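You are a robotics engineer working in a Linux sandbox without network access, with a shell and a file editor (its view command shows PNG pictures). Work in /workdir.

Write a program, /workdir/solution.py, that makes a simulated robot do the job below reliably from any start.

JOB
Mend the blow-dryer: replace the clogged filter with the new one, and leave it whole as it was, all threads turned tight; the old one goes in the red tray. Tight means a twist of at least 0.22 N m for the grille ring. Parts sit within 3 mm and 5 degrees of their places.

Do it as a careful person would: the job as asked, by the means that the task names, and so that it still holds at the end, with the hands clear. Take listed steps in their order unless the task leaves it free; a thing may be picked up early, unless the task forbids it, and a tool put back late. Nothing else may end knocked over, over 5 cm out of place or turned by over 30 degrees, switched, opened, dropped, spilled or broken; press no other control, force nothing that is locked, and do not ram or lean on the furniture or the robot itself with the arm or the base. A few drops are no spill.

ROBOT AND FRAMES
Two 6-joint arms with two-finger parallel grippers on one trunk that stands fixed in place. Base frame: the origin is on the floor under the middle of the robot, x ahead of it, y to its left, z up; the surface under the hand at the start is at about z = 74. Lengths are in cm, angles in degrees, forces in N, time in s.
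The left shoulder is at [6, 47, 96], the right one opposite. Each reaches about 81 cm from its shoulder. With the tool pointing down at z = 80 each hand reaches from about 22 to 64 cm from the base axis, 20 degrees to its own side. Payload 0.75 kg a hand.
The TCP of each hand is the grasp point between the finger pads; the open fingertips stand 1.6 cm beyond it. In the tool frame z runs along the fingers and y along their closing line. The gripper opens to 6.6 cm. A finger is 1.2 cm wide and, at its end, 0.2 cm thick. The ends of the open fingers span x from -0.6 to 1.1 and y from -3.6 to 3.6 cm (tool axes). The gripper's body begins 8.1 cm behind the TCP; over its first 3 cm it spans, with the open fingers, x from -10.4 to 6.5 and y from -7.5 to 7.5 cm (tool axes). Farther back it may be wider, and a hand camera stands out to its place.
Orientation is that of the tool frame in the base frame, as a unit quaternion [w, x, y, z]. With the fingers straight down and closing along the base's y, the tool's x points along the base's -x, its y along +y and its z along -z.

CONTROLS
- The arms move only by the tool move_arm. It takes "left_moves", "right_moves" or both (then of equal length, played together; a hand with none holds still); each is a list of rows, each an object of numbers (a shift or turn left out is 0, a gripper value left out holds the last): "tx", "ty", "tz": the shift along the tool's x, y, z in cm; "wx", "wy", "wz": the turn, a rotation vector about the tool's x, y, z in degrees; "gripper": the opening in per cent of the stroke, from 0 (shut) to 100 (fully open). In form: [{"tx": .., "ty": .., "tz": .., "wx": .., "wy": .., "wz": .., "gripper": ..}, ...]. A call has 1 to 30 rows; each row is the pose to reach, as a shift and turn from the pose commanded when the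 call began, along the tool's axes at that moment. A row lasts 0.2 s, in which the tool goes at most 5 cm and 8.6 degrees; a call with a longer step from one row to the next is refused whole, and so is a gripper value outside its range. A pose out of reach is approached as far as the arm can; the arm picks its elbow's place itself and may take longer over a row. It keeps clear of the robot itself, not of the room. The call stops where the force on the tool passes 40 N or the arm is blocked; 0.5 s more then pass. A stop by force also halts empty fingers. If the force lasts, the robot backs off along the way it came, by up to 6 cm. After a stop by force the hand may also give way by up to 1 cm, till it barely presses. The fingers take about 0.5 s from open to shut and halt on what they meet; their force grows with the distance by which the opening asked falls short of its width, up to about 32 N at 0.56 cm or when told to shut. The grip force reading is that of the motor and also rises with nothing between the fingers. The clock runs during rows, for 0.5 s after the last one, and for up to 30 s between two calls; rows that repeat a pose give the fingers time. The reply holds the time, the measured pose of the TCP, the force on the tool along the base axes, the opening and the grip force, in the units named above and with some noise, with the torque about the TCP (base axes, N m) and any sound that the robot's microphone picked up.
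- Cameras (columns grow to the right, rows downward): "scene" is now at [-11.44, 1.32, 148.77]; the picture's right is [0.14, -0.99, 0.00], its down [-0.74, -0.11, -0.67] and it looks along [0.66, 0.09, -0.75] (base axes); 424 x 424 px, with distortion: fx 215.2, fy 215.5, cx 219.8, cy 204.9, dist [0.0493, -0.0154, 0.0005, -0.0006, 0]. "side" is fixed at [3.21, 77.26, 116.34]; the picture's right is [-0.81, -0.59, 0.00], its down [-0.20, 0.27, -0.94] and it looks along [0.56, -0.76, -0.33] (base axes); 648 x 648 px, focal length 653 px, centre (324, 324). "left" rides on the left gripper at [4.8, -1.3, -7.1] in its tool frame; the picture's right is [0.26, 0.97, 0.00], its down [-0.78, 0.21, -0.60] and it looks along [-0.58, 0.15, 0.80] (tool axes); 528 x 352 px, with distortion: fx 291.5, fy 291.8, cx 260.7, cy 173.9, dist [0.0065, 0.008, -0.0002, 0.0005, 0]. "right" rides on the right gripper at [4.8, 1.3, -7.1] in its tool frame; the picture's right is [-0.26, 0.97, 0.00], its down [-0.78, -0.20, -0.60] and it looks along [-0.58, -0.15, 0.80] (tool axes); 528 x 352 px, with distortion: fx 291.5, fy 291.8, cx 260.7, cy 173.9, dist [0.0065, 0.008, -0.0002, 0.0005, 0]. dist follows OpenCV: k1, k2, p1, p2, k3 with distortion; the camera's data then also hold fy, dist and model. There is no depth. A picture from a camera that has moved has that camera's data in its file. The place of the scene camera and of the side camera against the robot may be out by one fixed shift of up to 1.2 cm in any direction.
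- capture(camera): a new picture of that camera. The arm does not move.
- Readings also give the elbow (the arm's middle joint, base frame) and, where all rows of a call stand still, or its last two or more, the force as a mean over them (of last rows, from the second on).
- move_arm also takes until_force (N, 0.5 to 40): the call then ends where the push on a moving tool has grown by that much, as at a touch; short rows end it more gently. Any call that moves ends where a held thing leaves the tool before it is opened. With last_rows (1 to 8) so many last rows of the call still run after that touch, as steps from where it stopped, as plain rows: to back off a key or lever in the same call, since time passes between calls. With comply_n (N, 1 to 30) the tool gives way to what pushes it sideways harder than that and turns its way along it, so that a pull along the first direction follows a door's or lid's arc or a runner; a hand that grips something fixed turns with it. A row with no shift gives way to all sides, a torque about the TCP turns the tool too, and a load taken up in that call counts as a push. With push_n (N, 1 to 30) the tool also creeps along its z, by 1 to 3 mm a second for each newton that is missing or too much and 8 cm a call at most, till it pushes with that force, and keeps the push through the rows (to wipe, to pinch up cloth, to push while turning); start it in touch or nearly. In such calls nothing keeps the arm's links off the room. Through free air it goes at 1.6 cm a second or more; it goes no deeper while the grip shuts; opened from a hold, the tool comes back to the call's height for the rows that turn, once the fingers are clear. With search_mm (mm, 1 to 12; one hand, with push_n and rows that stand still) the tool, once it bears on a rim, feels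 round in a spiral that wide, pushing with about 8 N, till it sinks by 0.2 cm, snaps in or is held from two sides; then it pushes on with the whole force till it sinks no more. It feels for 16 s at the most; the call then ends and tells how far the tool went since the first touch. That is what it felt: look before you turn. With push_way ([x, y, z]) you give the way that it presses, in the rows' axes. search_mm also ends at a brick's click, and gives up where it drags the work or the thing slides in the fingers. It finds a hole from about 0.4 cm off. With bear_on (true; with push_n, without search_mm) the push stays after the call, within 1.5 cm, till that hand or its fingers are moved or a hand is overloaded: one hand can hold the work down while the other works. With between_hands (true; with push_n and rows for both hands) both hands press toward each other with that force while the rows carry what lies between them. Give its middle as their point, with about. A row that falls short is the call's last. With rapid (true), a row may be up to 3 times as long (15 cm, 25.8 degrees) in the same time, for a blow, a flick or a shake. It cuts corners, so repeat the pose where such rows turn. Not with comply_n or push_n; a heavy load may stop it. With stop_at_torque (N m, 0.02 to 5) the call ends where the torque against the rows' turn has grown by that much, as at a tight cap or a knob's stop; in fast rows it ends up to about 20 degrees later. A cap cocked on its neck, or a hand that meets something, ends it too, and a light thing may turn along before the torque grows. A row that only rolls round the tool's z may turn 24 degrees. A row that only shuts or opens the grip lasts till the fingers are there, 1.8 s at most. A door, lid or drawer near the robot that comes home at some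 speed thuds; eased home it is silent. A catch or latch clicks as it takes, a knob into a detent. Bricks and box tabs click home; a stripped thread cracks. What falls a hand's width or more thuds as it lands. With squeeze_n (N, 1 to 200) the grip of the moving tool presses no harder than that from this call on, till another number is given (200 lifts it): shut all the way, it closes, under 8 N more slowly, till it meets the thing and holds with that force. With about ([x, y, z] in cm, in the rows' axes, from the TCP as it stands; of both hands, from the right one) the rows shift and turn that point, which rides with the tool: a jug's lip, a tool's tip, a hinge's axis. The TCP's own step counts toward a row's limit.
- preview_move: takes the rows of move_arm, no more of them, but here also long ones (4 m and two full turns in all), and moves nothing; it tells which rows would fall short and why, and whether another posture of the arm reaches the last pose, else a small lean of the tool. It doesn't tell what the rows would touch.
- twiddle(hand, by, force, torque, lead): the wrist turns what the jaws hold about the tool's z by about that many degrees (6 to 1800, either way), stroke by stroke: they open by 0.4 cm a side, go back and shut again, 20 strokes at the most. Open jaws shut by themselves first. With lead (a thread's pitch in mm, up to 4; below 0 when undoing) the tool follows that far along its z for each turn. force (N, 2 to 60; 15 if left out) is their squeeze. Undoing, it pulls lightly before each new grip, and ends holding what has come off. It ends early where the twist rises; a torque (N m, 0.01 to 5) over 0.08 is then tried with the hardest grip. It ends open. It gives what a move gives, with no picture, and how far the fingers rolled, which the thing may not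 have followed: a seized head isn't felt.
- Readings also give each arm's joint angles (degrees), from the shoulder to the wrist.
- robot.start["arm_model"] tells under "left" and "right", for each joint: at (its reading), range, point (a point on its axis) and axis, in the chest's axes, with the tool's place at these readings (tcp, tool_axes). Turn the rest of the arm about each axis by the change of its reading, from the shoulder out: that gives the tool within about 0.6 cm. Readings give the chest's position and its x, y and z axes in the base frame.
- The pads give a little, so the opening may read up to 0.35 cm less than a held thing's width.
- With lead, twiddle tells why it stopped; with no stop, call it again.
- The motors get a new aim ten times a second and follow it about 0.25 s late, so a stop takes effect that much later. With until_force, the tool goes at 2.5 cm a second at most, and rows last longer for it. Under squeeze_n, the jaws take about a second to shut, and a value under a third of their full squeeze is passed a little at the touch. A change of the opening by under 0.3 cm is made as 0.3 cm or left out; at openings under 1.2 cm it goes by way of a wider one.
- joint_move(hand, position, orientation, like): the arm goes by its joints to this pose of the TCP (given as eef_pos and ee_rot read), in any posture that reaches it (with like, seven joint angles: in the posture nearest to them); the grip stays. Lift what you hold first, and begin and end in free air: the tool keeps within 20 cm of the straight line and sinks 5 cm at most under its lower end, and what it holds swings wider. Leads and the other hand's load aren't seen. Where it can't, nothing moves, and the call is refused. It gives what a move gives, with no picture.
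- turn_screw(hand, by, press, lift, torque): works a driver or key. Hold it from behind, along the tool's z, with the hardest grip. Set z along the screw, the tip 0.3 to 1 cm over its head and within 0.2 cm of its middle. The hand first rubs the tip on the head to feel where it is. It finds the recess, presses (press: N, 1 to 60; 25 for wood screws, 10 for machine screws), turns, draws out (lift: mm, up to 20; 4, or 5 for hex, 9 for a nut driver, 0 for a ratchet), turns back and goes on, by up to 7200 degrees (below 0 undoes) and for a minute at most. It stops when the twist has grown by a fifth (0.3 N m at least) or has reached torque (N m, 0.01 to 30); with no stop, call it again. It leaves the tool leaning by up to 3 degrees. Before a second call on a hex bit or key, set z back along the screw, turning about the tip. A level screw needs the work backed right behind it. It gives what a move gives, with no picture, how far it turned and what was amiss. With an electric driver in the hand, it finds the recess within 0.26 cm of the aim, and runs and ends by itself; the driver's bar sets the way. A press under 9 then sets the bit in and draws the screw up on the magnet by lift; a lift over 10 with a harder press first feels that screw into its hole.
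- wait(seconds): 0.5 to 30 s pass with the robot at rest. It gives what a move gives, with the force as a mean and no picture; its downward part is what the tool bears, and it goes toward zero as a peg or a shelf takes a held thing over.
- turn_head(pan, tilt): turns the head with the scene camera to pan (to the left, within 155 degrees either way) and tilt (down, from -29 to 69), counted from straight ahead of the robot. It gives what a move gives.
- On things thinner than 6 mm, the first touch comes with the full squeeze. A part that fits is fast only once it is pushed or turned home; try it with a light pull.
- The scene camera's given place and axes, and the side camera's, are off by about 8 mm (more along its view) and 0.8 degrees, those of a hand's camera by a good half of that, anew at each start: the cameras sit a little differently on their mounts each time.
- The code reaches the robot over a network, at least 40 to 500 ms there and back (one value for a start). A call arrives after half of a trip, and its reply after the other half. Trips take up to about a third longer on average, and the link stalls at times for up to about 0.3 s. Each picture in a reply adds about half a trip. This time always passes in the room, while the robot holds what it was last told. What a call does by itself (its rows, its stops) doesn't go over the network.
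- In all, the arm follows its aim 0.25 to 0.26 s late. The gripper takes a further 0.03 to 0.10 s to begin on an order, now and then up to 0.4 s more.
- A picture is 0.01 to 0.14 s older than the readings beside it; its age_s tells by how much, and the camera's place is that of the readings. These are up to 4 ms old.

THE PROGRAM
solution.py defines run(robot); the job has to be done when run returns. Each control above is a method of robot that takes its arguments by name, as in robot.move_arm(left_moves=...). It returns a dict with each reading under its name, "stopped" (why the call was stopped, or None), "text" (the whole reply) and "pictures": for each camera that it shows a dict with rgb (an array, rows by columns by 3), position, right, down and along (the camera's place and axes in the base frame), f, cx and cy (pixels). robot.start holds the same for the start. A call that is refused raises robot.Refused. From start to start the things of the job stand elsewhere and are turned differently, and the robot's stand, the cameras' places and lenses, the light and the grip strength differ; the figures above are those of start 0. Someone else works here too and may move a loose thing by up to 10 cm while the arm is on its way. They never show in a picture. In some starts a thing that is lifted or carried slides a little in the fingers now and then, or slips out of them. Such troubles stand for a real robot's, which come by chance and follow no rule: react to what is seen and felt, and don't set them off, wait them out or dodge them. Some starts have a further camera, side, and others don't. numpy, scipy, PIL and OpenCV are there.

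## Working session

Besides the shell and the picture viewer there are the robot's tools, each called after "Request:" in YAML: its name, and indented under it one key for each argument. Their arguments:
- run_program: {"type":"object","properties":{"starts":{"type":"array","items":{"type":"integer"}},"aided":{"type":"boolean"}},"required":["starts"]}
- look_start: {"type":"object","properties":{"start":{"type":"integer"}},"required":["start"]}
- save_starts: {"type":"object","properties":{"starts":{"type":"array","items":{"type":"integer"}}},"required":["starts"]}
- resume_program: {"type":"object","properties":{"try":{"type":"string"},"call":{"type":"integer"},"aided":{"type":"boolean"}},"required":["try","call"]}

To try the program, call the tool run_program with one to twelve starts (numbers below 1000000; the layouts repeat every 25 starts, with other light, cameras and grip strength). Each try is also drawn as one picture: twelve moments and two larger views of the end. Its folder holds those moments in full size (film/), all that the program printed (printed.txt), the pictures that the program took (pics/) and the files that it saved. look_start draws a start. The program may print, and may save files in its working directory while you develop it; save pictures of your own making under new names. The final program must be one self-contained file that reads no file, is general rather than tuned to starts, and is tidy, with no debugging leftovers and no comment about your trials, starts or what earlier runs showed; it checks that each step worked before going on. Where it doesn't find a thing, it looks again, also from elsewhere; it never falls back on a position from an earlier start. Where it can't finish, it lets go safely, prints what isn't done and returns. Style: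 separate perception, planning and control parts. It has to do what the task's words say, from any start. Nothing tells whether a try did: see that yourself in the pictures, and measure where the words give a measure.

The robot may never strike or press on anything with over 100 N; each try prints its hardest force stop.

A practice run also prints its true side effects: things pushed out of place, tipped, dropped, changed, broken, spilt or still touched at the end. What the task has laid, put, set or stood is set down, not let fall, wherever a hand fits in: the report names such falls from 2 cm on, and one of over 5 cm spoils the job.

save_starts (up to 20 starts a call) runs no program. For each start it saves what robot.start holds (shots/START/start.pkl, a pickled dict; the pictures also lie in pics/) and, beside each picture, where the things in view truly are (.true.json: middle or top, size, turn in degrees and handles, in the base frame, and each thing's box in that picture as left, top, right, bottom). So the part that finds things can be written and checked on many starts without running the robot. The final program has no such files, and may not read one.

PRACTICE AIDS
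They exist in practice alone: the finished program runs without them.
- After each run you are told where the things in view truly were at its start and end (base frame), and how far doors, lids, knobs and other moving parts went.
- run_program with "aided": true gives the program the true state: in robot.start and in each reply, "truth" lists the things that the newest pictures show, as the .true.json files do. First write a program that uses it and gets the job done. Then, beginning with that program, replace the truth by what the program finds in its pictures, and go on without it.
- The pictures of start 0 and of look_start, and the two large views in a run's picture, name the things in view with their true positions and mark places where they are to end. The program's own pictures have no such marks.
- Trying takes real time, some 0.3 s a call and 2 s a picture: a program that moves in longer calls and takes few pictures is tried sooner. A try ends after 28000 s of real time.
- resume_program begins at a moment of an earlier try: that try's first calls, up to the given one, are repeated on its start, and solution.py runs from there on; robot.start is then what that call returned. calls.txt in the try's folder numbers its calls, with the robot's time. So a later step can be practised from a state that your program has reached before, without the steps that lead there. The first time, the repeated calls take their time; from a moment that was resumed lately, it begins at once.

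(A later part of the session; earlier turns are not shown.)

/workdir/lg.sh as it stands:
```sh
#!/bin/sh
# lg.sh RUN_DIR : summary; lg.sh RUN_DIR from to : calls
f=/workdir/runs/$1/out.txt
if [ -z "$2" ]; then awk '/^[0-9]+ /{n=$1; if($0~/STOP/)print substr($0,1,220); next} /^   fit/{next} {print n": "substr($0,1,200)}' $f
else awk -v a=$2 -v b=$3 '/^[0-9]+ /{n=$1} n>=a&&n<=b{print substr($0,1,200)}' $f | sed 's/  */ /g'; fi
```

```bash
cd /workdir; ./lg.sh 018_start11; ./lg.sh 018_start11 125 165
```

```text
: calibrate left 0.9868421052631579
: calibrate right 1.0
: STEP find the dryer
1: anchor True [ 0.06  0.62 -0.08  0.04  0.02  0.15]
3: anchor True [-0.17  0.37  0.02  0.12  0.03 -0.21]
3: rough 0.9458065 [52.25 15.25 88.5 ] tilt[0. 0.]
8: STEP unscrew the ring
22: off home [ 0.07  0.06 -0.51]
36: off home [ 0.12  0.13 -0.2 ]
49: lift test True [-0.09  0.01  1.09] tilt[ 0.7 -1.1]
62: STEP take off the grille
87: STEP take out the clogged filter
114: STEP put in the new filter
116: seated? [ -1.17  20.21 -13.36] tilt[-0.1 -2.8]
129: rel high [ 0.   -0.07  2.  ] tilt[-1.6 -2.7]
134: rel low [ 0.02 -0.    0.12] tilt[-0.5 -0.8]
138: rel down [ 0.02  0.04 -1.16] tilt[-0.3  0.4]
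142: seated? [-0. -0.  0.] tilt[ 0. -0.]
142: STEP fit the grille and tighten the ring
144: seated? [ -9.28  11.98 -14.76] tilt[-0.9 -0.5]
155: rel high [ 0.18 -0.01  1.51] tilt[-1.5 -1.9]
157: rel low [0.02 0.03 0.52] tilt[-0.3 -2.5]
162: rel down [ 0.05 -0.   -0.2 ] tilt[-0.1 -3.4]
165: rel high [ 0.5  -0.17  2.36] tilt[-4.  -4.7]
170: rel low [ 0.22 -0.29  0.77] tilt[-1.5 -4.6]
177: rel down [ 0.34 -0.02 -0.11] tilt[-2.7 -1.4]
181: rel low [0.05 0.02 0.72] tilt[-1.9 -2.1]
184: rel down [-0.08  0.01  0.23] tilt[-2.6 -3. ]
187: rel high [ 0.13 -0.27  1.98] tilt[-1.7 -6.5]
190: rel high [ 0.37 -0.29  2.29] tilt[-3.9 -5.9]
193: rel high [ 0.34 -0.06  2.21] tilt[-3.5 -6. ]
196: rel high [ 0.41 -0.22  2.19] tilt[-3.6 -6. ]
199: rel high [ 0.33 -0.22  1.94] tilt[-3.4 -5.9]
202: rel high [ 0.31 -0.24  2.24] tilt[-3.5 -5.9]
205: rel high [ 0.42 -0.33  2.28] tilt[-3.5 -6.1]
208: rel high [ 0.31 -0.36  2.21] tilt[-3.7 -5.9]
211: rel high [ 0.4  -0.34  2.24] tilt[-3.4 -5.7]
214: rel high [ 0.23 -0.19  2.41] tilt[-3.7 -6.2]
126 206 grasp>take 1 [52.84 35.51 76.87] q6 14.7 w 1.07 Fz 0.4 Tz 0.0 ne[52.7, 35.5, 75.2]y-12t0 
127 208 pick_up>pick_up 7 [52.9 35.53 79.55] q6 14.7 w 1.07 Fz -3.1 Tz -0.03 ne[52.7, 35.5, 77.9]y-12t0 
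 fit 36 pic 128 best_fit 3 0.81 [52.64 35.54 76.84] tilt[ 0.3 -0.4] d [ 0.04 -0. -0. ]
129 212 insert>go 14 [53.62 15.05 93.46] q6 33.8 w 1.07 Fz -1.2 Tz 0.01 ne[53.4, 14.9, 91.9]y-12t2 
 fit 37 pic 130 best_fit 3 0.75 [53.4 14.95 90.7 ] tilt[-1.5 -0.8] d [ 0. -0. -0.01]
 fit 38 pic 130 track_dryer 4 0.78 [53.33 15.02 88.7 ] tilt[0.2 1.8] d [-0.02 -0.04 -0.02]
rel high [ 0. -0.07 2. ] tilt[-1.6 -2.7]
131 214 insert>settle 2 [53.64 14.96 91.8 ] q6 33.8 w 1.07 Fz -2.3 Tz -0.01 ne[53.4, 14.8, 90.2]y-12t2 
132 215 settle>trim 1 [53.79 14.89 92.37] q6 33.8 w 1.07 Fz 1.6 Tz 0.03 ne[53.6, 14.8, 90.8]y-12t2 
133 216 settle>trim 1 [53.7 14.99 92.85] q6 33.8 w 1.07 Fz -3.1 Tz 0.03 ne[53.5, 14.9, 91.3]y-12t1 
134 217 settle>trim 1 [53.75 15.05 91.86] q6 33.8 w 1.07 Fz 0.7 Tz 0.01 ne[53.5, 14.9, 90.3]y-12t1 
 fit 39 pic 135 best_fit 3 0.78 [53.37 15.03 88.84] tilt[-0.3 1. ] d [-0. -0. 0.]
 fit 40 pic 135 track_dryer 4 0.81 [53.35 15.04 88.72] tilt[0.2 1.8] d [0.01 0.01 0.02]
rel low [ 0.02 -0. 0.12] tilt[-0.5 -0.8]
136 219 feel_down>trim 1 [53.64 15.1 90.51] q6 33.8 w 1.07 Fz 0.8 Tz 0.0 ne[53.3, 15.0, 88.9]y-12t2 
137 220 feel_down>trim 1 [53.68 15.1 90.29] q6 33.8 w 1.07 Fz 6.5 Tz -0.01 ne[53.4, 15.0, 88.7]y-12t2 
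138 221 feel_down>trim 1 [53.73 15.05 90.29] q6 33.8 w 1.07 Fz 14.2 Tz -0.02 ne[53.4, 15.0, 88.7]y-12t2 
 fit 41 pic 139 track_dryer 4 0.74 [53.38 15.01 88.7 ] tilt[0.5 1.3] d [ 0.03 -0.03 -0.03]
rel down [ 0.02 0.04 -1.16] tilt[-0.3 0.4]
140 223 let_go_at_neck>release 3 [53.8 15. 90.68] q6 33.8 w 2.46 Fz -1.9 Tz 0.02 ne[53.5, 14.9, 88.7]y-12t2 
141 225 let_go_at_neck>back_off 4 [53.87 14.96 92.6 ] q6 33.7 w 2.46 Fz -1.1 Tz 0.03 ne[53.5, 14.9, 88.7]y-12t2 
142 226 find>open 1 [53.9 14.97 92.9 ] q6 33.7 w 6.61 Fz -1.0 Tz -0.03 ne[53.5, 14.9, 88.7]y-12t2 
 fit 42 pic 143 track_dryer 4 0.86 [53.43 14.96 88.67] tilt[0.6 2.3] d [ 0.05 -0.04 -0.03]
seated? [-0. -0. 0.] tilt[ 0. -0.]
STEP fit the grille and tighten the ring
144 230 find>go 13 [37.33 23.47 84.4 ] q6 38.2 w 6.61 Fz -1.0 Tz 0.02 
 fit 43 pic 145 best_fit 3 0.77 [44.02 27.46 73.78] tilt[-0.2 1.5] d [-0.23 -0.04 -0.22]
 fit 44 pic 145 best_fit 3 0.78 [44.01 27.45 73.79] tilt[-0.3 1.9] d [-0.24 -0.05 -0.21]
seated? [ -9.28 11.98 -14.76] tilt[-0.9 -0.5]
146 233 grasp>go 6 [44.17 27.55 79.37] q6 27.8 w 6.61 Fz 0.6 Tz 0.0 bl[44.0, 27.5, 75.2]y-87t0 
147 234 grasp>open 1 [44.22 27.53 79.34] q6 27.7 w 5.8 Fz 1.6 Tz -0.01 bl[44.0, 27.5, 75.2]y-87t0 
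 fit 45 pic 148 best_fit 3 0.84 [43.89 27.6 73.92] tilt[-0.4 1.9] d [-0.11 0.1 -0.08]
 fit 46 pic 148 best_fit 3 0.84 [43.89 27.6 73.92] tilt[-0.5 2.1] d [-0.11 0.1 -0.08]
149 236 grasp>settle 1 [44.27 27.71 78.41] q6 27.5 w 5.8 Fz 1.6 Tz -0.01 bl[44.0, 27.5, 75.2]y-87t0 
150 237 grasp>settle 2 [44.37 27.62 77.09] q6 27.6 w 5.8 Fz 1.6 Tz -0.04 bl[44.0, 27.5, 75.2]y-87t0 
 fit 47 pic 151 best_fit 3 0.86 [43.91 27.62 73.91] tilt[-1.2 2.1] d [-0.09 0.12 -0.09]
 fit 48 pic 151 best_fit 3 0.86 [43.91 27.62 73.91] tilt[-1.3 2.3] d [-0.09 0.12 -0.09]
152 239 grasp>take 1 [44.32 27.64 77.04] q6 27.7 w 3.89 Fz 3.6 Tz 0.0 bl[44.0, 27.5, 75.2]y-87t0 
153 241 pick_up>pick_up 7 [44.55 27.55 80.36] q6 27.8 w 3.89 Fz -3.3 Tz -0.01 bl[44.2, 27.4, 78.5]y-87t1 
 fit 49 pic 154 best_fit 3 0.88 [44.18 27.52 77.22] tilt[-1.4 1.4] d [ 0.01 -0.01 0.02]
155 245 insert>go 13 [53.99 14.97 93.32] q6 33.9 w 3.89 Fz -2.7 Tz -0.02 ne[53.5, 14.9, 88.7]y-12t2 bl[53.7, 14.9, 91.5]y-87t2 
 fit 50 pic 156 best_fit 3 0.84 [53.68 14.98 90.2 ] tilt[-1.2 0.3] d [ 0. -0.01 -0.01]
 fit 51 pic 156 track_dryer 4 0.73 [53.44 15. 88.7 ] tilt[0.3 2.1] d [0.02 0.04 0.03]
rel high [ 0.18 -0.01 1.51] tilt[-1.5 -1.9]
157 247 insert>settle 1 [53.93 14.98 92.4 ] q6 34.0 w 3.89 Fz 1.9 Tz -0.01 ne[53.5, 14.9, 88.7]y-12t2 bl[53.6, 14.9, 90.6]y-87t2 
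 fit 52 pic 158 best_fit 3 0.77 [53.57 15.03 89.2 ] tilt[-0.2 0.7] d [-0. -0.01 0. ]
 fit 53 pic 158 track_dryer 4 0.79 [53.52 15. 88.68] tilt[0.2 3.2] d [ 0.07 -0. -0.01]
rel low [0.02 0.03 0.52] tilt[-0.3 -2.5]
159 249 feel_down>trim 1 [53.91 15. 91.87] q6 34.0 w 3.89 Fz 0.0 Tz 0.02 ne[53.5, 14.9, 88.7]y-12t2 bl[53.6, 14.9, 90.0]y-87t1 
160 250 feel_down>trim 1 [53.94 14.93 91.67] q6 34.0 w 3.89 Fz 6.2 Tz -0.02 ne[53.5, 14.9, 88.7]y-12t2 bl[53.6, 14.9, 89.9]y-87t1 
161 251 feel_down>trim 1 [54.01 14.92 91.65] q6 34.0 w 3.89 Fz 4.1 Tz -0.06 ne[53.6, 14.9, 88.7]y-12t2 bl[53.6, 14.9, 89.9]y-87t2 
162 252 feel_down>trim 1 [54.03 14.91 91.62] q6 34.0 w 3.89 Fz 6.9 Tz 0.02 ne[53.6, 14.9, 88.7]y-12t3 bl[53.7, 14.9, 89.8]y-87t2 
 fit 54 pic 163 best_fit 3 0.87 [53.71 14.96 88.49] tilt[0.2 0.4] d [ 0.02 -0. -0.01]
 fit 55 pic 163 track_dryer 4 0.78 [53.67 14.96 88.69] tilt[0.5 3.8] d [ 0.15 -0.03 0.01]
rel down [ 0.05 -0. -0.2 ] tilt[-0.1 -3.4]
164 254 insert>back_off 2 [54. 14.9 92.97] q6 34.0 w 3.89 Fz 1.0 Tz 0.02 ne[53.7, 14.9, 88.7]y-12t3 bl[53.7, 14.8, 91.2]y-87t3 
165 255 insert>go 1 [54.38 14.84 93.86] q6 33.6 w 3.89 Fz -1.1 Tz 0.03 ne[53.7, 14.9, 88.7]y-12t3 bl[54.1, 14.7, 92.1]y-87t3 
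 fit 56 pic 166 best_fit 3 0.84 [54.22 14.69 90.97] tilt[-3.3 -1.4] d [ 0. -0.01 0. ]
 fit 57 pic 166 track_dryer 4 0.74 [53.61 14.92 88.65] tilt[0.9 3.1] d [-0.06 -0.05 -0.05]
rel high [ 0.5 -0.17 2.36] tilt[-4. -4.7]
```

```bash
cd /workdir && for s in 19 5 7 8 14; do echo == $s; ./lg.sh 018_start$s | grep -v "seated\|anchor\|calibrate\|rel high\|rel low" | cut -c1-150; done
```

```text
== 19
: STEP find the dryer
3: rough 0.9664516 [53.25 16.   88.5 ] tilt[0. 0.]
8: STEP unscrew the ring
23: off home [ 0.09  0.05 -0.55]
37: off home [ 0.16  0.23 -0.13]
52: lift test True [-0.2   0.05  1.03] tilt[-0.3 -0.5]
63: STEP take off the grille
85: STEP take out the clogged filter
108: STEP put in the new filter
132: rel down [ 0.06 -0.01 -1.22] tilt[-0.1  0.6]
136: STEP fit the grille and tighten the ring
155: rel down [ 0.1   0.04 -0.27] tilt[ 2.  -3.9]
161: rel down [ 0.14 -0.03 -0.32] tilt[-0.6 -6.6]
188: rel down [ 0.01 -0.11  0.83] tilt[-0.8 -0.3]
194: rel down [-0.08  0.17  0.8 ] tilt[-0.7 -1.5]
199: rel down [ 0.07 -0.05  0.77] tilt[-0.2  0.5]
204: rel down [0.06 0.09 0.69] tilt[ 0.2 -3.8]
212: rel down [ 0.2  -0.02  0.69] tilt[-2.1 -4.2]
223: rel down [ 0.02 -0.03  0.79] tilt[ 0.1 -1.9]
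231: rel down [ 0.16 -0.    0.73] tilt[-0.3 -3. ]
239: rel down [-0.01  0.07  0.81] tilt[ 4.  -1.4]
245: rel down [-0.09 -0.07  0.81] tilt[0.7 0.8]
254: rel down [ 0.01  0.04 -0.  ] tilt[1. 1.]
269: turns 1.1212313086371917 twist 0.07
269: off home [ 0.81 -0.41 -0.91]
284: turns 0.24241532869013083 twist 0.06
284: off home [ 0.12 -0.25 -0.47]
296 419 turn_ring>turn 30 [53.69 14.71 89.92] q6 65.0 w 5.89 Fz 2.9 Tz -0.23 ne[53.3, 14.7, 88.7]y-3t2 bl[53.3, 14.7, 89.4]y-88t2 gr[53.2, 14.7, 88.7]
301: turns -0.0570934743857943 twist 0.6
301: off home [ 0.17 -0.19 -0.55]
303: STEP put the clogged filter in the tray
329: tray [ 54.62 -12.5 ] [ 55.12 -12.25]
== 5
: STEP find the dryer
3: rough 0.9664516 [48.5 11.5 88.5] tilt[0. 0.]
8: STEP unscrew the ring
21: off home [ 0.14  0.03 -0.58]
34: off home [ 0.04  0.03 -0.04]
49: lift test True [ 0.13 -0.03  1.2 ] tilt[-0.6 -1.1]
61: STEP take off the grille
87: STEP take out the clogged filter
110: STEP put in the new filter
115: SETBACK the new filter was not where it had been seen
145: rel down [ 0.01 -0.03 -1.19] tilt[0.2 0.7]
149: STEP fit the grille and tighten the ring
171: rel down [ 0.07  0.03 -0.56] tilt[0.4 1.2]
199: rel down [0.02 0.08 0.18] tilt[ 1.1 -0.1]
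205: rel down [ 0.13 -0.02  0.82] tilt[0.5 0. ]
211: rel down [-0.12 -0.06  0.81] tilt[0.2 0.4]
217: rel down [ 0.09 -0.02  0.83] tilt[ 0.4 -0.1]
224: rel down [-0.03 -0.02  0.81] tilt[0.2 0.3]
229: rel down [0.01 0.   0.81] tilt[ 0.2 -0. ]
236: rel down [-0.03  0.07  0.82] tilt[0.7 0.4]
242: rel down [-0.08 -0.03  0.81] tilt[ 0.1 -0. ]
258: rel down [-0.04 -0.04 -0.27] tilt[-0.2  0.2]
270: turns 1.1267218386478803 twist 0.07
270: off home [ 0.45 -0.3  -0.4 ]
283: turns 0.25279911034320224 twist 0.04
283: off home [ 0.05 -0.15 -0.49]
295 452 turn_ring>turn 30 [48.41  9.91 89.56] q6 69.6 w 5.95 Fz 3.5 Tz -0.21 ne[48.2, 9.7, 88.7]y-35t2 bl[48.2, 9.6, 89.4]y-92t2 gr[48.2, 9.7, 88.7]y5
304: turns -0.05218430302828025 twist 0.54
304: off home [ 0.23 -0.18 -0.64]
306: STEP put the clogged filter in the tray
327: tray [ 51.12 -16.88] [ 50. -17.]
== 7
: STEP find the dryer
3: rough 0.956129 [49.25 13.75 88.5 ] tilt[0. 0.]
8: STEP unscrew the ring
22: off home [ 0.08 -0.07 -0.52]
36: off home [ 0.22 -0.1  -0.27]
48: lift test True [-0.01  0.01  1.05] tilt[ 0.6 -0.6]
60: STEP take off the grille
84: STEP take out the clogged filter
107: STEP put in the new filter
130: rel down [-0.05  0.09 -1.14] tilt[0.8 1. ]
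134: STEP fit the grille and tighten the ring
154: rel down [ 0.03  0.06 -0.61] tilt[0.1 1.4]
179: rel down [0.09 0.07 0.21] tilt[0.9 0.4]
186: rel down [ 0.11 -0.1   0.7 ] tilt[ 0.8 -5.7]
193: rel down [ 0.09 -0.06  0.58] tilt[ 1.2 -8.5]
222: rel down [-0.05 -0.02 -0.24] tilt[0.2 0.4]
236: turns 1.125799109655564 twist 0.08
236: off home [ 0.67 -0.25 -0.55]
251: turns 0.25287657382052997 twist 0.06
251: off home [ 0.25 -0.3  -0.67]
263 392 turn_ring>turn 30 [48.82 15.04 89.9 ] q6 73.5 w 5.88 Fz 0.0 Tz -0.29 ne[48.5, 14.7, 88.7]y-38t3 bl[48.5, 14.7, 89.4]y-91t3 gr[48.5, 14.7, 88.7
267: turns -0.013193579944453106 twist 0.54
267: off home [ 0.24 -0.26 -0.61]
269: STEP put the clogged filter in the tray
289: tray [ 51.5  -14.62] [ 50.   -12.94]
291: tray [ 50.   -12.94] [ 50.25 -12.71]
== 8
: STEP find the dryer
3: rough 0.97032255 [50.5  17.25 88.5 ] tilt[0. 0.]
8: rough 0.5432258 [45.75 16.   88.5 ] tilt[0. 0.]
12: STEP unscrew the ring
25: off home [ 0.06  0.11 -0.52]
37: off home [ 0.03  0.09 -0.04]
53: lift test True [-0.   -0.04  1.36] tilt[0.  0.1]
57 135 hover>go 19 [36.06 24.89 80.6 ] q6 32.4 w 0.0 Fz 2.4 Tz 0.0 gr[36.0, 24.0, 74.7]y57t0 STOP stopped in row 19 (left hand): the held thing left t
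58: SETBACK the ring slipped out of the fingers
61: STEP take off the grille
90: STEP take out the clogged filter
113: STEP put in the new filter
135: rel down [-0.08  0.05 -1.02] tilt[0.8 1.4]
140: STEP fit the grille and tighten the ring
167: rel down [ 0.    0.06 -0.52] tilt[0.9 0.5]
189: rel down [-0.12  0.03  0.84] tilt[-0.2 -1. ]
197: rel down [ 0.16 -0.01  0.27] tilt[ 0.6 -0.9]
207: rel down [-0.03 -0.04 -0.18] tilt[-0.6  0.2]
221: turns 1.1291517790782097 twist 0.05
221: off home [ 0.23 -0.34 -0.28]
232: turns 0.2596830516838984 twist 0.08
232: off home [ 0.42 -0.31 -0.37]
243 450 turn_ring>turn 30 [48.49 15.58 90.06] q6 66.6 w 5.96 Fz 0.0 Tz -0.28 ne[48.0, 14.8, 88.7]y-39t1 bl[48.0, 14.7, 89.4]y-100t1 gr[48.0, 14.8, 88.
247: turns -0.02237780052254793 twist 0.52
247: off home [-0.03 -0.16 -0.53]
249: STEP put the clogged filter in the tray
270: tray [ 52.62 -11.38] [ 50.58 -13.67]
272: tray [ 50.58 -13.67] [ 50.37 -13.31]
== 14
: STEP find the dryer
3: rough 0.9806451 [47.75 10.75 88.5 ] tilt[0. 0.]
8: STEP unscrew the ring
22: off home [ 0.07  0.1  -0.57]
33: off home [ 0.27 -0.02 -0.1 ]
49: lift test True [-0.03 -0.02  1.06] tilt[-0.1 -0.5]
59: STEP take off the grille
86: STEP take out the clogged filter
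111: STEP put in the new filter
116: SETBACK the new filter was not where it had been seen
146: rel down [ 0.07  0.02 -1.15] tilt[0.7 0.2]
150: STEP fit the grille and tighten the ring
172: rel down [ 0.04  0.12 -0.5 ] tilt[ 1.5 -1. ]
195: rel down [-0.03 -0.04 -0.28] tilt[-0.1  0.1]
208: turns 1.1294002384320474 twist 0.06
208: off home [ 0.52 -0.3  -0.18]
225: turns 0.25825295075204124 twist 0.03
225: off home [ 0.03 -0.28 -0.68]
237 388 turn_ring>turn 30 [48.19  9.62 90.35] q6 68.3 w 5.94 Fz -0.1 Tz -0.22 ne[48.2, 9.7, 88.7]y92t2 bl[48.2, 9.7, 89.4]y-91t2 gr[48.2, 9.7, 88.7]y5
245: turns -0.043341725252681755 twist 0.54
245: off home [ 0.04 -0.13 -0.48]
247: STEP put the clogged filter in the tray
269: tray [ 50.12 -17.38] [ 50.17 -17.62]
```

```bash
cd /workdir && ./lg.sh 018_start5 190 260 | grep -v "best_fit\|track_dryer" | sed 's/ne\[[^]]*\]y[-0-9]*t[0-9]*//'; ./lg.sh 018_start7 170 225 | grep -v "best_fit\|track_dryer" | sed 's/ne\[[^]]*\]y[-0-9]*t[0-9]*//'
```

```text
190 305 insert>go 15 [48.16 9.64 92.74] q6 41.7 w 5.88 Fz 0.1 Tz -0.03  bl[48.2, 9.7, 89.4]y-91t2 gr[48.0, 9.6, 91.6]y55t2 
rel high [-0.14 -0.04 2.2 ] tilt[0.6 0.4]
192 307 insert>settle 1 [48.22 9.61 91.34] q6 41.7 w 5.88 Fz 2.4 Tz -0.02  bl[48.2, 9.7, 89.4]y-91t2 gr[48.1, 9.6, 90.2]y55t2 
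193 308 settle>trim 1 [48.2 9.67 91.51] q6 41.7 w 5.88 Fz 1.0 Tz 0.01  bl[48.2, 9.7, 89.4]y-91t2 gr[48.1, 9.7, 90.4]y55t2 
194 309 settle>trim 1 [48.27 9.71 91.8 ] q6 41.7 w 5.88 Fz 0.0 Tz 0.0  bl[48.2, 9.7, 89.4]y-91t2 gr[48.2, 9.7, 90.7]y55t2 
rel low [-0.01 0. 1.3 ] tilt[ 0.3 -0.9]
196 311 feel_down>trim 1 [48.33 9.77 91.31] q6 41.7 w 5.88 Fz 1.4 Tz 0.03  bl[48.2, 9.7, 89.4]y-91t2 gr[48.2, 9.8, 90.2]y55t2 
197 312 feel_down>trim 1 [48.35 9.78 90.9 ] q6 41.7 w 5.88 Fz 1.6 Tz 0.0  bl[48.2, 9.7, 89.4]y-91t2 gr[48.2, 9.8, 89.8]y55t2 
198 313 feel_down>trim 1 [48.31 9.79 90.68] q6 41.7 w 5.88 Fz 1.7 Tz 0.0  bl[48.2, 9.7, 89.4]y-91t2 gr[48.2, 9.8, 89.5]y55t3 
199 314 feel_down>trim 1 [48.33 9.77 90.68] q6 41.7 w 5.88 Fz 5.6 Tz -0.05  bl[48.2, 9.7, 89.4]y-91t2 gr[48.2, 9.8, 89.5]y55t3 
rel down [0.02 0.08 0.18] tilt[ 1.1 -0.1]
201 316 insert>settle 2 [48.21 9.5 91.4 ] q6 41.7 w 5.88 Fz -3.7 Tz 0.0  bl[48.2, 9.6, 89.4]y-91t2 gr[48.1, 9.5, 90.3]y55t2 
202 317 settle>trim 1 [48.33 9.58 91.78] q6 41.6 w 5.88 Fz -3.4 Tz 0.02  bl[48.2, 9.6, 89.4]y-91t2 gr[48.2, 9.6, 90.7]y55t2 
rel low [ 0. -0.13 1.33] tilt[-0.1 0.1]
204 318 feel_down>trim 1 [48.42 9.73 91.34] q6 41.6 w 5.88 Fz 3.1 Tz -0.02  bl[48.2, 9.6, 89.4]y-91t2 gr[48.3, 9.7, 90.2]y55t2 
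205 319 feel_down>trim 1 [48.46 9.7 91.33] q6 41.6 w 5.88 Fz 6.3 Tz -0.03  bl[48.2, 9.6, 89.4]y-91t2 gr[48.3, 9.7, 90.2]y55t2 
rel down [ 0.13 -0.02 0.82] tilt[0.5 0. ]
207 321 insert>settle 1 [48.35 9.66 91.34] q6 41.6 w 5.88 Fz 1.2 Tz 0.02  bl[48.2, 9.6, 89.4]y-91t2 gr[48.2, 9.6, 90.2]y55t2 
208 322 settle>trim 1 [48.32 9.63 91.75] q6 41.6 w 5.88 Fz 0.2 Tz -0.02  bl[48.2, 9.6, 89.4]y-91t2 gr[48.2, 9.6, 90.6]y55t1 
rel low [-0.03 -0.07 1.24] tilt[-0.3 0.2]
210 324 feel_down>trim 1 [48.26 9.66 91.32] q6 41.6 w 5.88 Fz 4.6 Tz 0.05  bl[48.2, 9.6, 89.4]y-91t2 gr[48.1, 9.6, 90.2]y55t2 
211 325 feel_down>trim 1 [48.26 9.66 91.31] q6 41.6 w 5.88 Fz 9.3 Tz 0.01  bl[48.2, 9.6, 89.4]y-91t2 gr[48.1, 9.6, 90.2]y55t2 
rel down [-0.12 -0.06 0.81] tilt[0.2 0.4]
213 327 insert>settle 1 [48.27 9.64 91.63] q6 41.6 w 5.88 Fz -4.0 Tz 0.0  bl[48.2, 9.6, 89.4]y-91t2 gr[48.1, 9.6, 90.5]y55t2 
214 328 settle>trim 1 [48.42 9.65 92.09] q6 41.6 w 5.88 Fz 0.0 Tz 0.0  bl[48.2, 9.6, 89.4]y-91t2 gr[48.3, 9.6, 91.0]y55t1 
rel low [ 0.12 -0.04 1.6 ] tilt[-0.1 -0.4]
216 329 feel_down>trim 1 [48.48 9.69 91.52] q6 41.6 w 5.88 Fz 0.5 Tz -0.03  bl[48.2, 9.6, 89.4]y-91t2 gr[48.3, 9.7, 90.4]y55t2 
217 330 feel_down>trim 1 [48.47 9.7 91.33] q6 41.5 w 5.88 Fz 11.5 Tz -0.04  bl[48.2, 9.6, 89.4]y-91t2 gr[48.3, 9.7, 90.2]y55t2 
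rel down [ 0.09 -0.02 0.83] tilt[ 0.4 -0.1]
219 332 insert>settle 1 [48.25 9.68 91.65] q6 41.5 w 5.88 Fz 0.8 Tz 0.03  bl[48.1, 9.6, 89.4]y-91t2 gr[48.1, 9.7, 90.5]y55t2 
rel low [-0.13 -0.06 1.44] tilt[-0.2 0.4]
221 334 feel_down>trim 1 [48.25 9.7 91.86] q6 41.5 w 5.88 Fz 2.1 Tz -0.01  bl[48.1, 9.6, 89.4]y-91t2 gr[48.1, 9.7, 90.7]y55t2 
222 335 feel_down>trim 1 [48.32 9.68 91.49] q6 41.5 w 5.88 Fz 2.3 Tz 0.03  bl[48.1, 9.6, 89.4]y-91t2 gr[48.2, 9.7, 90.4]y55t2 
223 336 feel_down>trim 1 [48.31 9.74 91.35] q6 41.5 w 5.88 Fz 3.9 Tz -0.01  bl[48.1, 9.6, 89.4]y-91t2 gr[48.2, 9.7, 90.2]y55t2 
224 337 feel_down>trim 1 [48.35 9.71 91.34] q6 41.5 w 5.88 Fz 5.7 Tz -0.01  bl[48.1, 9.6, 89.4]y-91t2 gr[48.2, 9.7, 90.2]y55t2 
rel down [-0.03 -0.02 0.81] tilt[0.2 0.3]
226 338 insert>settle 1 [48.36 9.74 91.7 ] q6 41.5 w 5.88 Fz -2.7 Tz 0.03  bl[48.2, 9.6, 89.4]y-91t2 gr[48.2, 9.7, 90.6]y55t2 
rel low [-0.03 0.04 1.29] tilt[0.3 0.4]
228 340 feel_down>trim 1 [48.4 9.73 91.3 ] q6 41.5 w 5.88 Fz 5.5 Tz 0.01  bl[48.2, 9.6, 89.4]y-91t2 gr[48.3, 9.7, 90.2]y55t2 
229 341 feel_down>trim 1 [48.42 9.72 91.29] q6 41.5 w 5.88 Fz 10.8 Tz -0.05  bl[48.2, 9.6, 89.4]y-91t2 gr[48.3, 9.7, 90.2]y55t2 
rel down [0.01 0. 0.81] tilt[ 0.2 -0. ]
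231 343 insert>settle 1 [48.47 9.67 91.49] q6 41.5 w 5.88 Fz -1.4 Tz -0.02  bl[48.2, 9.6, 89.4]y-91t2 gr[48.3, 9.6, 90.4]y55t2 
232 344 settle>trim 1 [48.51 9.66 91.45] q6 41.5 w 5.88 Fz -0.7 Tz -0.03  bl[48.2, 9.6, 89.4]y-91t2 gr[48.4, 9.6, 90.3]y55t2 
233 345 settle>trim 1 [48.4 9.75 91.5 ] q6 41.5 w 5.88 Fz -3.7 Tz -0.02  bl[48.2, 9.6, 89.4]y-91t2 gr[48.3, 9.7, 90.4]y55t2 
234 346 settle>trim 1 [48.4 9.74 91.86] q6 41.5 w 5.88 Fz -0.3 Tz -0.01  bl[48.2, 9.6, 89.4]y-91t2 gr[48.3, 9.7, 90.8]y56t2 
rel low [-0.01 0.04 1.4 ] tilt[0.4 0.3]
236 347 feel_down>trim 1 [48.42 9.77 91.33] q6 41.5 w 5.88 Fz 12.8 Tz -0.03  bl[48.2, 9.6, 89.4]y-91t2 gr[48.3, 9.8, 90.2]y56t3 
rel down [-0.03 0.07 0.82] tilt[0.7 0.4]
238 349 insert>settle 1 [48.44 9.76 91.34] q6 41.5 w 5.88 Fz 0.6 Tz -0.03  bl[48.3, 9.6, 89.4]y-91t2 gr[48.3, 9.8, 90.2]y56t2 
239 350 settle>trim 1 [48.52 9.65 91.78] q6 41.5 w 5.88 Fz 1.5 Tz 0.01  bl[48.3, 9.6, 89.4]y-91t2 gr[48.4, 9.6, 90.7]y56t1 
rel low [ 0.02 -0.08 1.31] tilt[-0.3 -0.2]
241 352 feel_down>trim 1 [48.4 9.74 91.32] q6 41.5 w 5.88 Fz 4.3 Tz 0.0  bl[48.3, 9.6, 89.4]y-91t2 gr[48.2, 9.7, 90.2]y56t2 
242 353 feel_down>trim 1 [48.44 9.71 91.31] q6 41.5 w 5.88 Fz 9.2 Tz 0.0  bl[48.3, 9.5, 89.4]y-91t2 gr[48.3, 9.7, 90.2]y56t2 
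rel down [-0.08 -0.03 0.81] tilt[ 0.1 -0. ]
244 355 insert>back_off 2 [48.5 9.64 92.5 ] q6 41.5 w 5.88 Fz -3.4 Tz -0.04  bl[48.3, 9.6, 89.4]y-91t2 gr[48.4, 9.6, 91.4]y56t2 
245 356 insert>go 1 [48.56 9.53 93.32] q6 41.5 w 5.88 Fz 1.6 Tz -0.02  bl[48.3, 9.6, 89.4]y-91t2 gr[48.4, 9.5, 92.2]y56t1 
rel high [ 0.04 -0.12 2.96] tilt[-1.4 -0.7]
247 358 insert>settle 2 [48.65 9.66 91.44] q6 41.5 w 5.88 Fz 1.9 Tz -0.01  bl[48.3, 9.6, 89.4]y-91t2 gr[48.5, 9.7, 90.3]y56t2 
248 359 settle>trim 1 [48.55 9.79 91.36] q6 41.5 w 5.88 Fz -2.3 Tz 0.01  bl[48.3, 9.6, 89.4]y-91t2 gr[48.4, 9.8, 90.2]y56t3 
249 360 settle>trim 1 [48.51 9.79 91.54] q6 41.5 w 5.88 Fz -2.8 Tz -0.01  bl[48.3, 9.6, 89.4]y-91t2 gr[48.4, 9.8, 90.4]y56t3 
250 361 settle>trim 1 [48.52 9.68 91.85] q6 41.5 w 5.88 Fz 0.2 Tz -0.02  bl[48.3, 9.6, 89.4]y-91t2 gr[48.4, 9.7, 90.7]y56t2 
rel low [-0. -0.01 1.39] tilt[ 0.1 -0.1]
252 362 feel_down>trim 1 [48.48 9.63 91.61] q6 41.5 w 5.88 Fz 0.7 Tz 0.0  bl[48.3, 9.6, 89.4]y-91t2 gr[48.3, 9.6, 90.5]y56t2 
253 363 feel_down>trim 1 [48.5 9.65 91.3 ] q6 41.5 w 5.88 Fz 0.6 Tz 0.01  bl[48.3, 9.6, 89.4]y-91t2 gr[48.4, 9.6, 90.2]y56t2 
254 364 feel_down>trim 1 [48.49 9.67 90.91] q6 41.5 w 5.88 Fz 3.1 Tz 0.0  bl[48.3, 9.6, 89.4]y-91t2 gr[48.4, 9.7, 89.8]y56t3 
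255 365 feel_down>trim 1 [48.49 9.71 90.25] q6 41.5 w 5.88 Fz -2.0 Tz 0.06  bl[48.3, 9.6, 89.4]y-91t2 gr[48.3, 9.7, 89.1]y56t2 
256 366 feel_down>trim 1 [48.51 9.7 90.24] q6 41.5 w 5.88 Fz -0.5 Tz 0.0  bl[48.3, 9.6, 89.4]y-91t2 gr[48.3, 9.7, 89.1]y56t2 
257 367 feel_down>trim 1 [48.53 9.7 90.24] q6 41.4 w 5.88 Fz 3.4 Tz -0.09  bl[48.3, 9.6, 89.4]y-91t2 gr[48.4, 9.7, 89.1]y56t2 
258 368 feel_down>trim 1 [48.55 9.71 90.22] q6 41.4 w 5.88 Fz 12.3 Tz -0.04  bl[48.4, 9.6, 89.4]y-91t2 gr[48.4, 9.7, 89.1]y56t2 
rel down [-0.04 -0.04 -0.27] tilt[-0.2 0.2]
260 371 let_go_at_neck>release 3 [48.55 9.71 90.23] q6 41.4 w 6.6 Fz -0.1 Tz 0.0  bl[48.4, 9.6, 89.4]y-92t2 gr[48.4, 9.7, 89.1]y56t2 
171 255 insert>go 14 [48.89 14.68 93.21] q6 37.4 w 5.92 Fz -0.1 Tz -0.01  bl[48.6, 14.8, 89.4]y-91t2 gr[48.5, 14.5, 91.9]y49t3 
rel high [-0.09 -0.1 2.39] tilt[0.5 0.5]
173 257 insert>settle 1 [48.81 14.73 91.49] q6 37.4 w 5.92 Fz 1.2 Tz 0.0  bl[48.6, 14.8, 89.4]y-91t2 gr[48.5, 14.6, 90.2]y49t2 
174 258 settle>trim 1 [48.89 14.82 91.6 ] q6 37.3 w 5.92 Fz -3.0 Tz 0.03  bl[48.6, 14.8, 89.4]y-91t2 gr[48.5, 14.7, 90.3]y49t3 
175 259 settle>trim 1 [49.01 14.86 91.99] q6 37.3 w 5.92 Fz -3.1 Tz 0.02  bl[48.6, 14.8, 89.4]y-91t2 gr[48.6, 14.7, 90.7]y50t2 
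rel low [0.12 0.02 1.34] tilt[ 0.4 -0.8]
177 260 feel_down>trim 1 [48.99 14.91 91.28] q6 37.3 w 5.92 Fz 0.6 Tz 0.03  bl[48.6, 14.8, 89.4]y-91t2 gr[48.6, 14.8, 89.9]y50t3 
178 261 feel_down>trim 1 [49.01 14.92 90.88] q6 37.3 w 5.92 Fz 1.7 Tz -0.01  bl[48.6, 14.8, 89.4]y-91t2 gr[48.6, 14.8, 89.5]y50t3 
179 262 feel_down>trim 1 [49.01 14.92 90.88] q6 37.3 w 5.92 Fz 6.8 Tz -0.01  bl[48.6, 14.8, 89.4]y-91t2 gr[48.6, 14.8, 89.5]y50t3 
rel down [0.09 0.07 0.21] tilt[0.9 0.4]
181 264 insert>settle 2 [48.81 14.88 91.16] q6 37.3 w 5.92 Fz -1.0 Tz -0.01  bl[48.5, 14.8, 89.4]y-90t2 gr[48.4, 14.7, 89.9]y50t4 
182 264 settle>trim 1 [48.86 14.76 92.2 ] q6 37.3 w 5.92 Fz 0.5 Tz 0.01  bl[48.5, 14.7, 89.4]y-91t2 gr[48.5, 14.6, 90.9]y50t2 
rel low [-0.04 -0.09 1.49] tilt[-0.5 0.5]
184 266 feel_down>trim 1 [48.78 14.83 91.58] q6 37.3 w 5.92 Fz -1.4 Tz 0.01  bl[48.5, 14.7, 89.4]y-91t2 gr[48.4, 14.7, 90.2]y50t3 
185 267 feel_down>trim 1 [48.9 14.75 91.52] q6 37.3 w 5.92 Fz 4.4 Tz 0.0  bl[48.5, 14.7, 89.4]y-91t2 gr[48.5, 14.6, 90.2]y50t3 
186 268 feel_down>trim 1 [48.92 14.75 91.39] q6 37.3 w 5.92 Fz 6.0 Tz 0.01  bl[48.5, 14.7, 89.4]y-90t2 gr[48.6, 14.6, 90.1]y50t5 
rel down [ 0.11 -0.1 0.7 ] tilt[ 0.8 -5.7]
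188 269 insert>settle 2 [48.94 14.79 91.78] q6 35.9 w 5.92 Fz -2.1 Tz 0.02  bl[48.5, 14.7, 89.4]y-90t2 gr[48.4, 14.6, 90.5]y51t2 
rel low [-0.06 -0.06 1.17] tilt[ 0.5 -1. ]
190 271 feel_down>trim 1 [48.89 14.85 91.41] q6 35.9 w 5.92 Fz 0.5 Tz -0.01  bl[48.5, 14.7, 89.4]y-90t2 gr[48.4, 14.7, 90.1]y51t2 
191 272 feel_down>trim 1 [48.9 14.83 91.34] q6 35.9 w 5.92 Fz 3.0 Tz -0.01  bl[48.5, 14.7, 89.4]y-90t2 gr[48.4, 14.7, 90.0]y51t4 
192 273 feel_down>trim 1 [48.97 14.8 91.19] q6 35.8 w 5.92 Fz 4.8 Tz 0.0  bl[48.6, 14.6, 89.4]y-90t3 gr[48.5, 14.6, 89.9]y52t8 
193 274 feel_down>trim 1 [48.98 14.8 91.19] q6 35.8 w 5.92 Fz 7.8 Tz -0.02  bl[48.6, 14.7, 89.4]y-90t3 gr[48.5, 14.6, 89.9]y52t8 
rel down [ 0.09 -0.06 0.58] tilt[ 1.2 -8.5]
195 275 insert>back_off 2 [49.21 14.82 93. ] q6 35.8 w 5.9 Fz -1.6 Tz 0.0  bl[48.6, 14.7, 89.4]y-90t3 gr[48.7, 14.6, 91.7]y52t8 
197 279 hover>go 15 [33.61 26.82 80.59] q6 24.9 w 5.9 Fz 1.9 Tz -0.03 gr[33.1, 26.6, 79.3]y52t1 
199 281 set_aside>set_down 5 [33.42 26.86 77.12] q6 24.2 w 5.9 Fz 1.8 Tz -0.07 gr[32.9, 26.7, 75.8]y52t1 
200 282 feel_down>trim 1 [33.21 26.95 76.73] q6 24.1 w 5.9 Fz 1.1 Tz 0.0 gr[32.7, 26.8, 75.4]y52t1 
201 283 feel_down>trim 1 [33.07 27.01 76.46] q6 24.1 w 5.9 Fz 2.2 Tz -0.08 gr[32.5, 26.8, 75.2]y52t1 
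202 284 feel_down>trim 1 [33.02 27.05 76.03] q6 23.9 w 5.9 Fz 2.3 Tz -0.05 gr[32.5, 26.8, 74.7]y52t1 
203 285 feel_down>trim 1 [33.07 27.02 75.98] q6 23.5 w 5.9 Fz 11.4 Tz -0.09 gr[32.5, 26.8, 74.7]y52t0 
204 286 set_down>release 3 [33.13 26.93 76.05] q6 23.5 w 6.6 Fz -0.9 Tz 0.01 gr[32.5, 26.8, 74.7]y52t0 
205 288 set_down>back_off 7 [34.73 26.83 81.98] q6 24.7 w 6.6 Fz -2.9 Tz 0.03 
206 290 find>go 7 [29.7 26.79 84.33] q6 41.0 w 6.6 Fz -0.9 Tz 0.06 
seated? [-15.39 12.05 -15.09] tilt[-1.5 -0.9]
208 293 grasp>go 5 [32.68 27.03 79.2 ] q6 37.8 w 6.6 Fz 2.2 Tz 0.03 gr[32.5, 26.8, 74.7]y52t0 
210 296 grasp>settle 2 [32.66 27.03 77.62] q6 37.8 w 6.6 Fz 3.1 Tz 0.05 gr[32.5, 26.8, 74.7]y52t0 
211 297 grasp>settle 2 [32.66 27.01 76.04] q6 37.8 w 6.6 Fz 2.5 Tz 0.03 gr[32.5, 26.8, 74.7]y52t0 
213 301 grasp>take 1 [32.75 27.04 76.01] q6 38.0 w 5.88 Fz 0.3 Tz -0.05 gr[32.6, 26.8, 74.7]y52t0 
214 303 pick_up>pick_up 7 [32.64 27.18 78.78] q6 37.9 w 5.88 Fz -4.0 Tz -0.05 gr[32.4, 26.9, 77.5]y52t0 
216 307 insert>go 14 [48.94 14.83 93.02] q6 37.0 w 5.88 Fz 0.8 Tz -0.04  bl[48.6, 14.7, 89.4]y-90t3 gr[48.7, 14.7, 91.7]y52t3 
rel high [-0.01 0. 2.35] tilt[0.1 0.5]
218 309 insert>settle 1 [48.92 14.86 91.96] q6 37.0 w 5.88 Fz 0.5 Tz 0.01  bl[48.6, 14.7, 89.4]y-90t3 gr[48.7, 14.7, 90.7]y52t3 
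rel low [ 0.08 -0. 1.27] tilt[0.2 0.7]
220 310 feel_down>trim 1 [48.74 14.94 90.61] q6 37.0 w 5.88 Fz -1.4 Tz -0.02  bl[48.5, 14.7, 89.4]y-90t3 gr[48.5, 14.8, 89.3]y52t4 
221 311 feel_down>trim 1 [48.73 14.85 90.41] q6 37.0 w 5.88 Fz 4.7 Tz 0.01  bl[48.5, 14.7, 89.4]y-90t2 gr[48.4, 14.7, 89.1]y52t2 
222 312 feel_down>trim 1 [48.74 14.85 90.41] q6 37.0 w 5.88 Fz 7.0 Tz -0.02  bl[48.5, 14.7, 89.4]y-90t2 gr[48.4, 14.7, 89.1]y52t2 
rel down [-0.05 -0.02 -0.24] tilt[0.2 0.4]
224 314 let_go_at_neck>release 3 [48.75 14.85 90.4 ] q6 37.0 w 6.6 Fz -0.3 Tz 0.01  bl[48.5, 14.7, 89.4]y-90t2 gr[48.5, 14.7, 89.1]y52t2 
225 316 let_go_at_neck>back_off 4 [48.89 14.74 93.18] q6 37.0 w 6.6 Fz -1.7 Tz -0.01  bl[48.5, 14.7, 89.4]y-90t2 gr[48.5, 14.7, 89.1]y52t2 
seated? [-0.04 -0.03 0.19] tilt[0.4 0.2]
```

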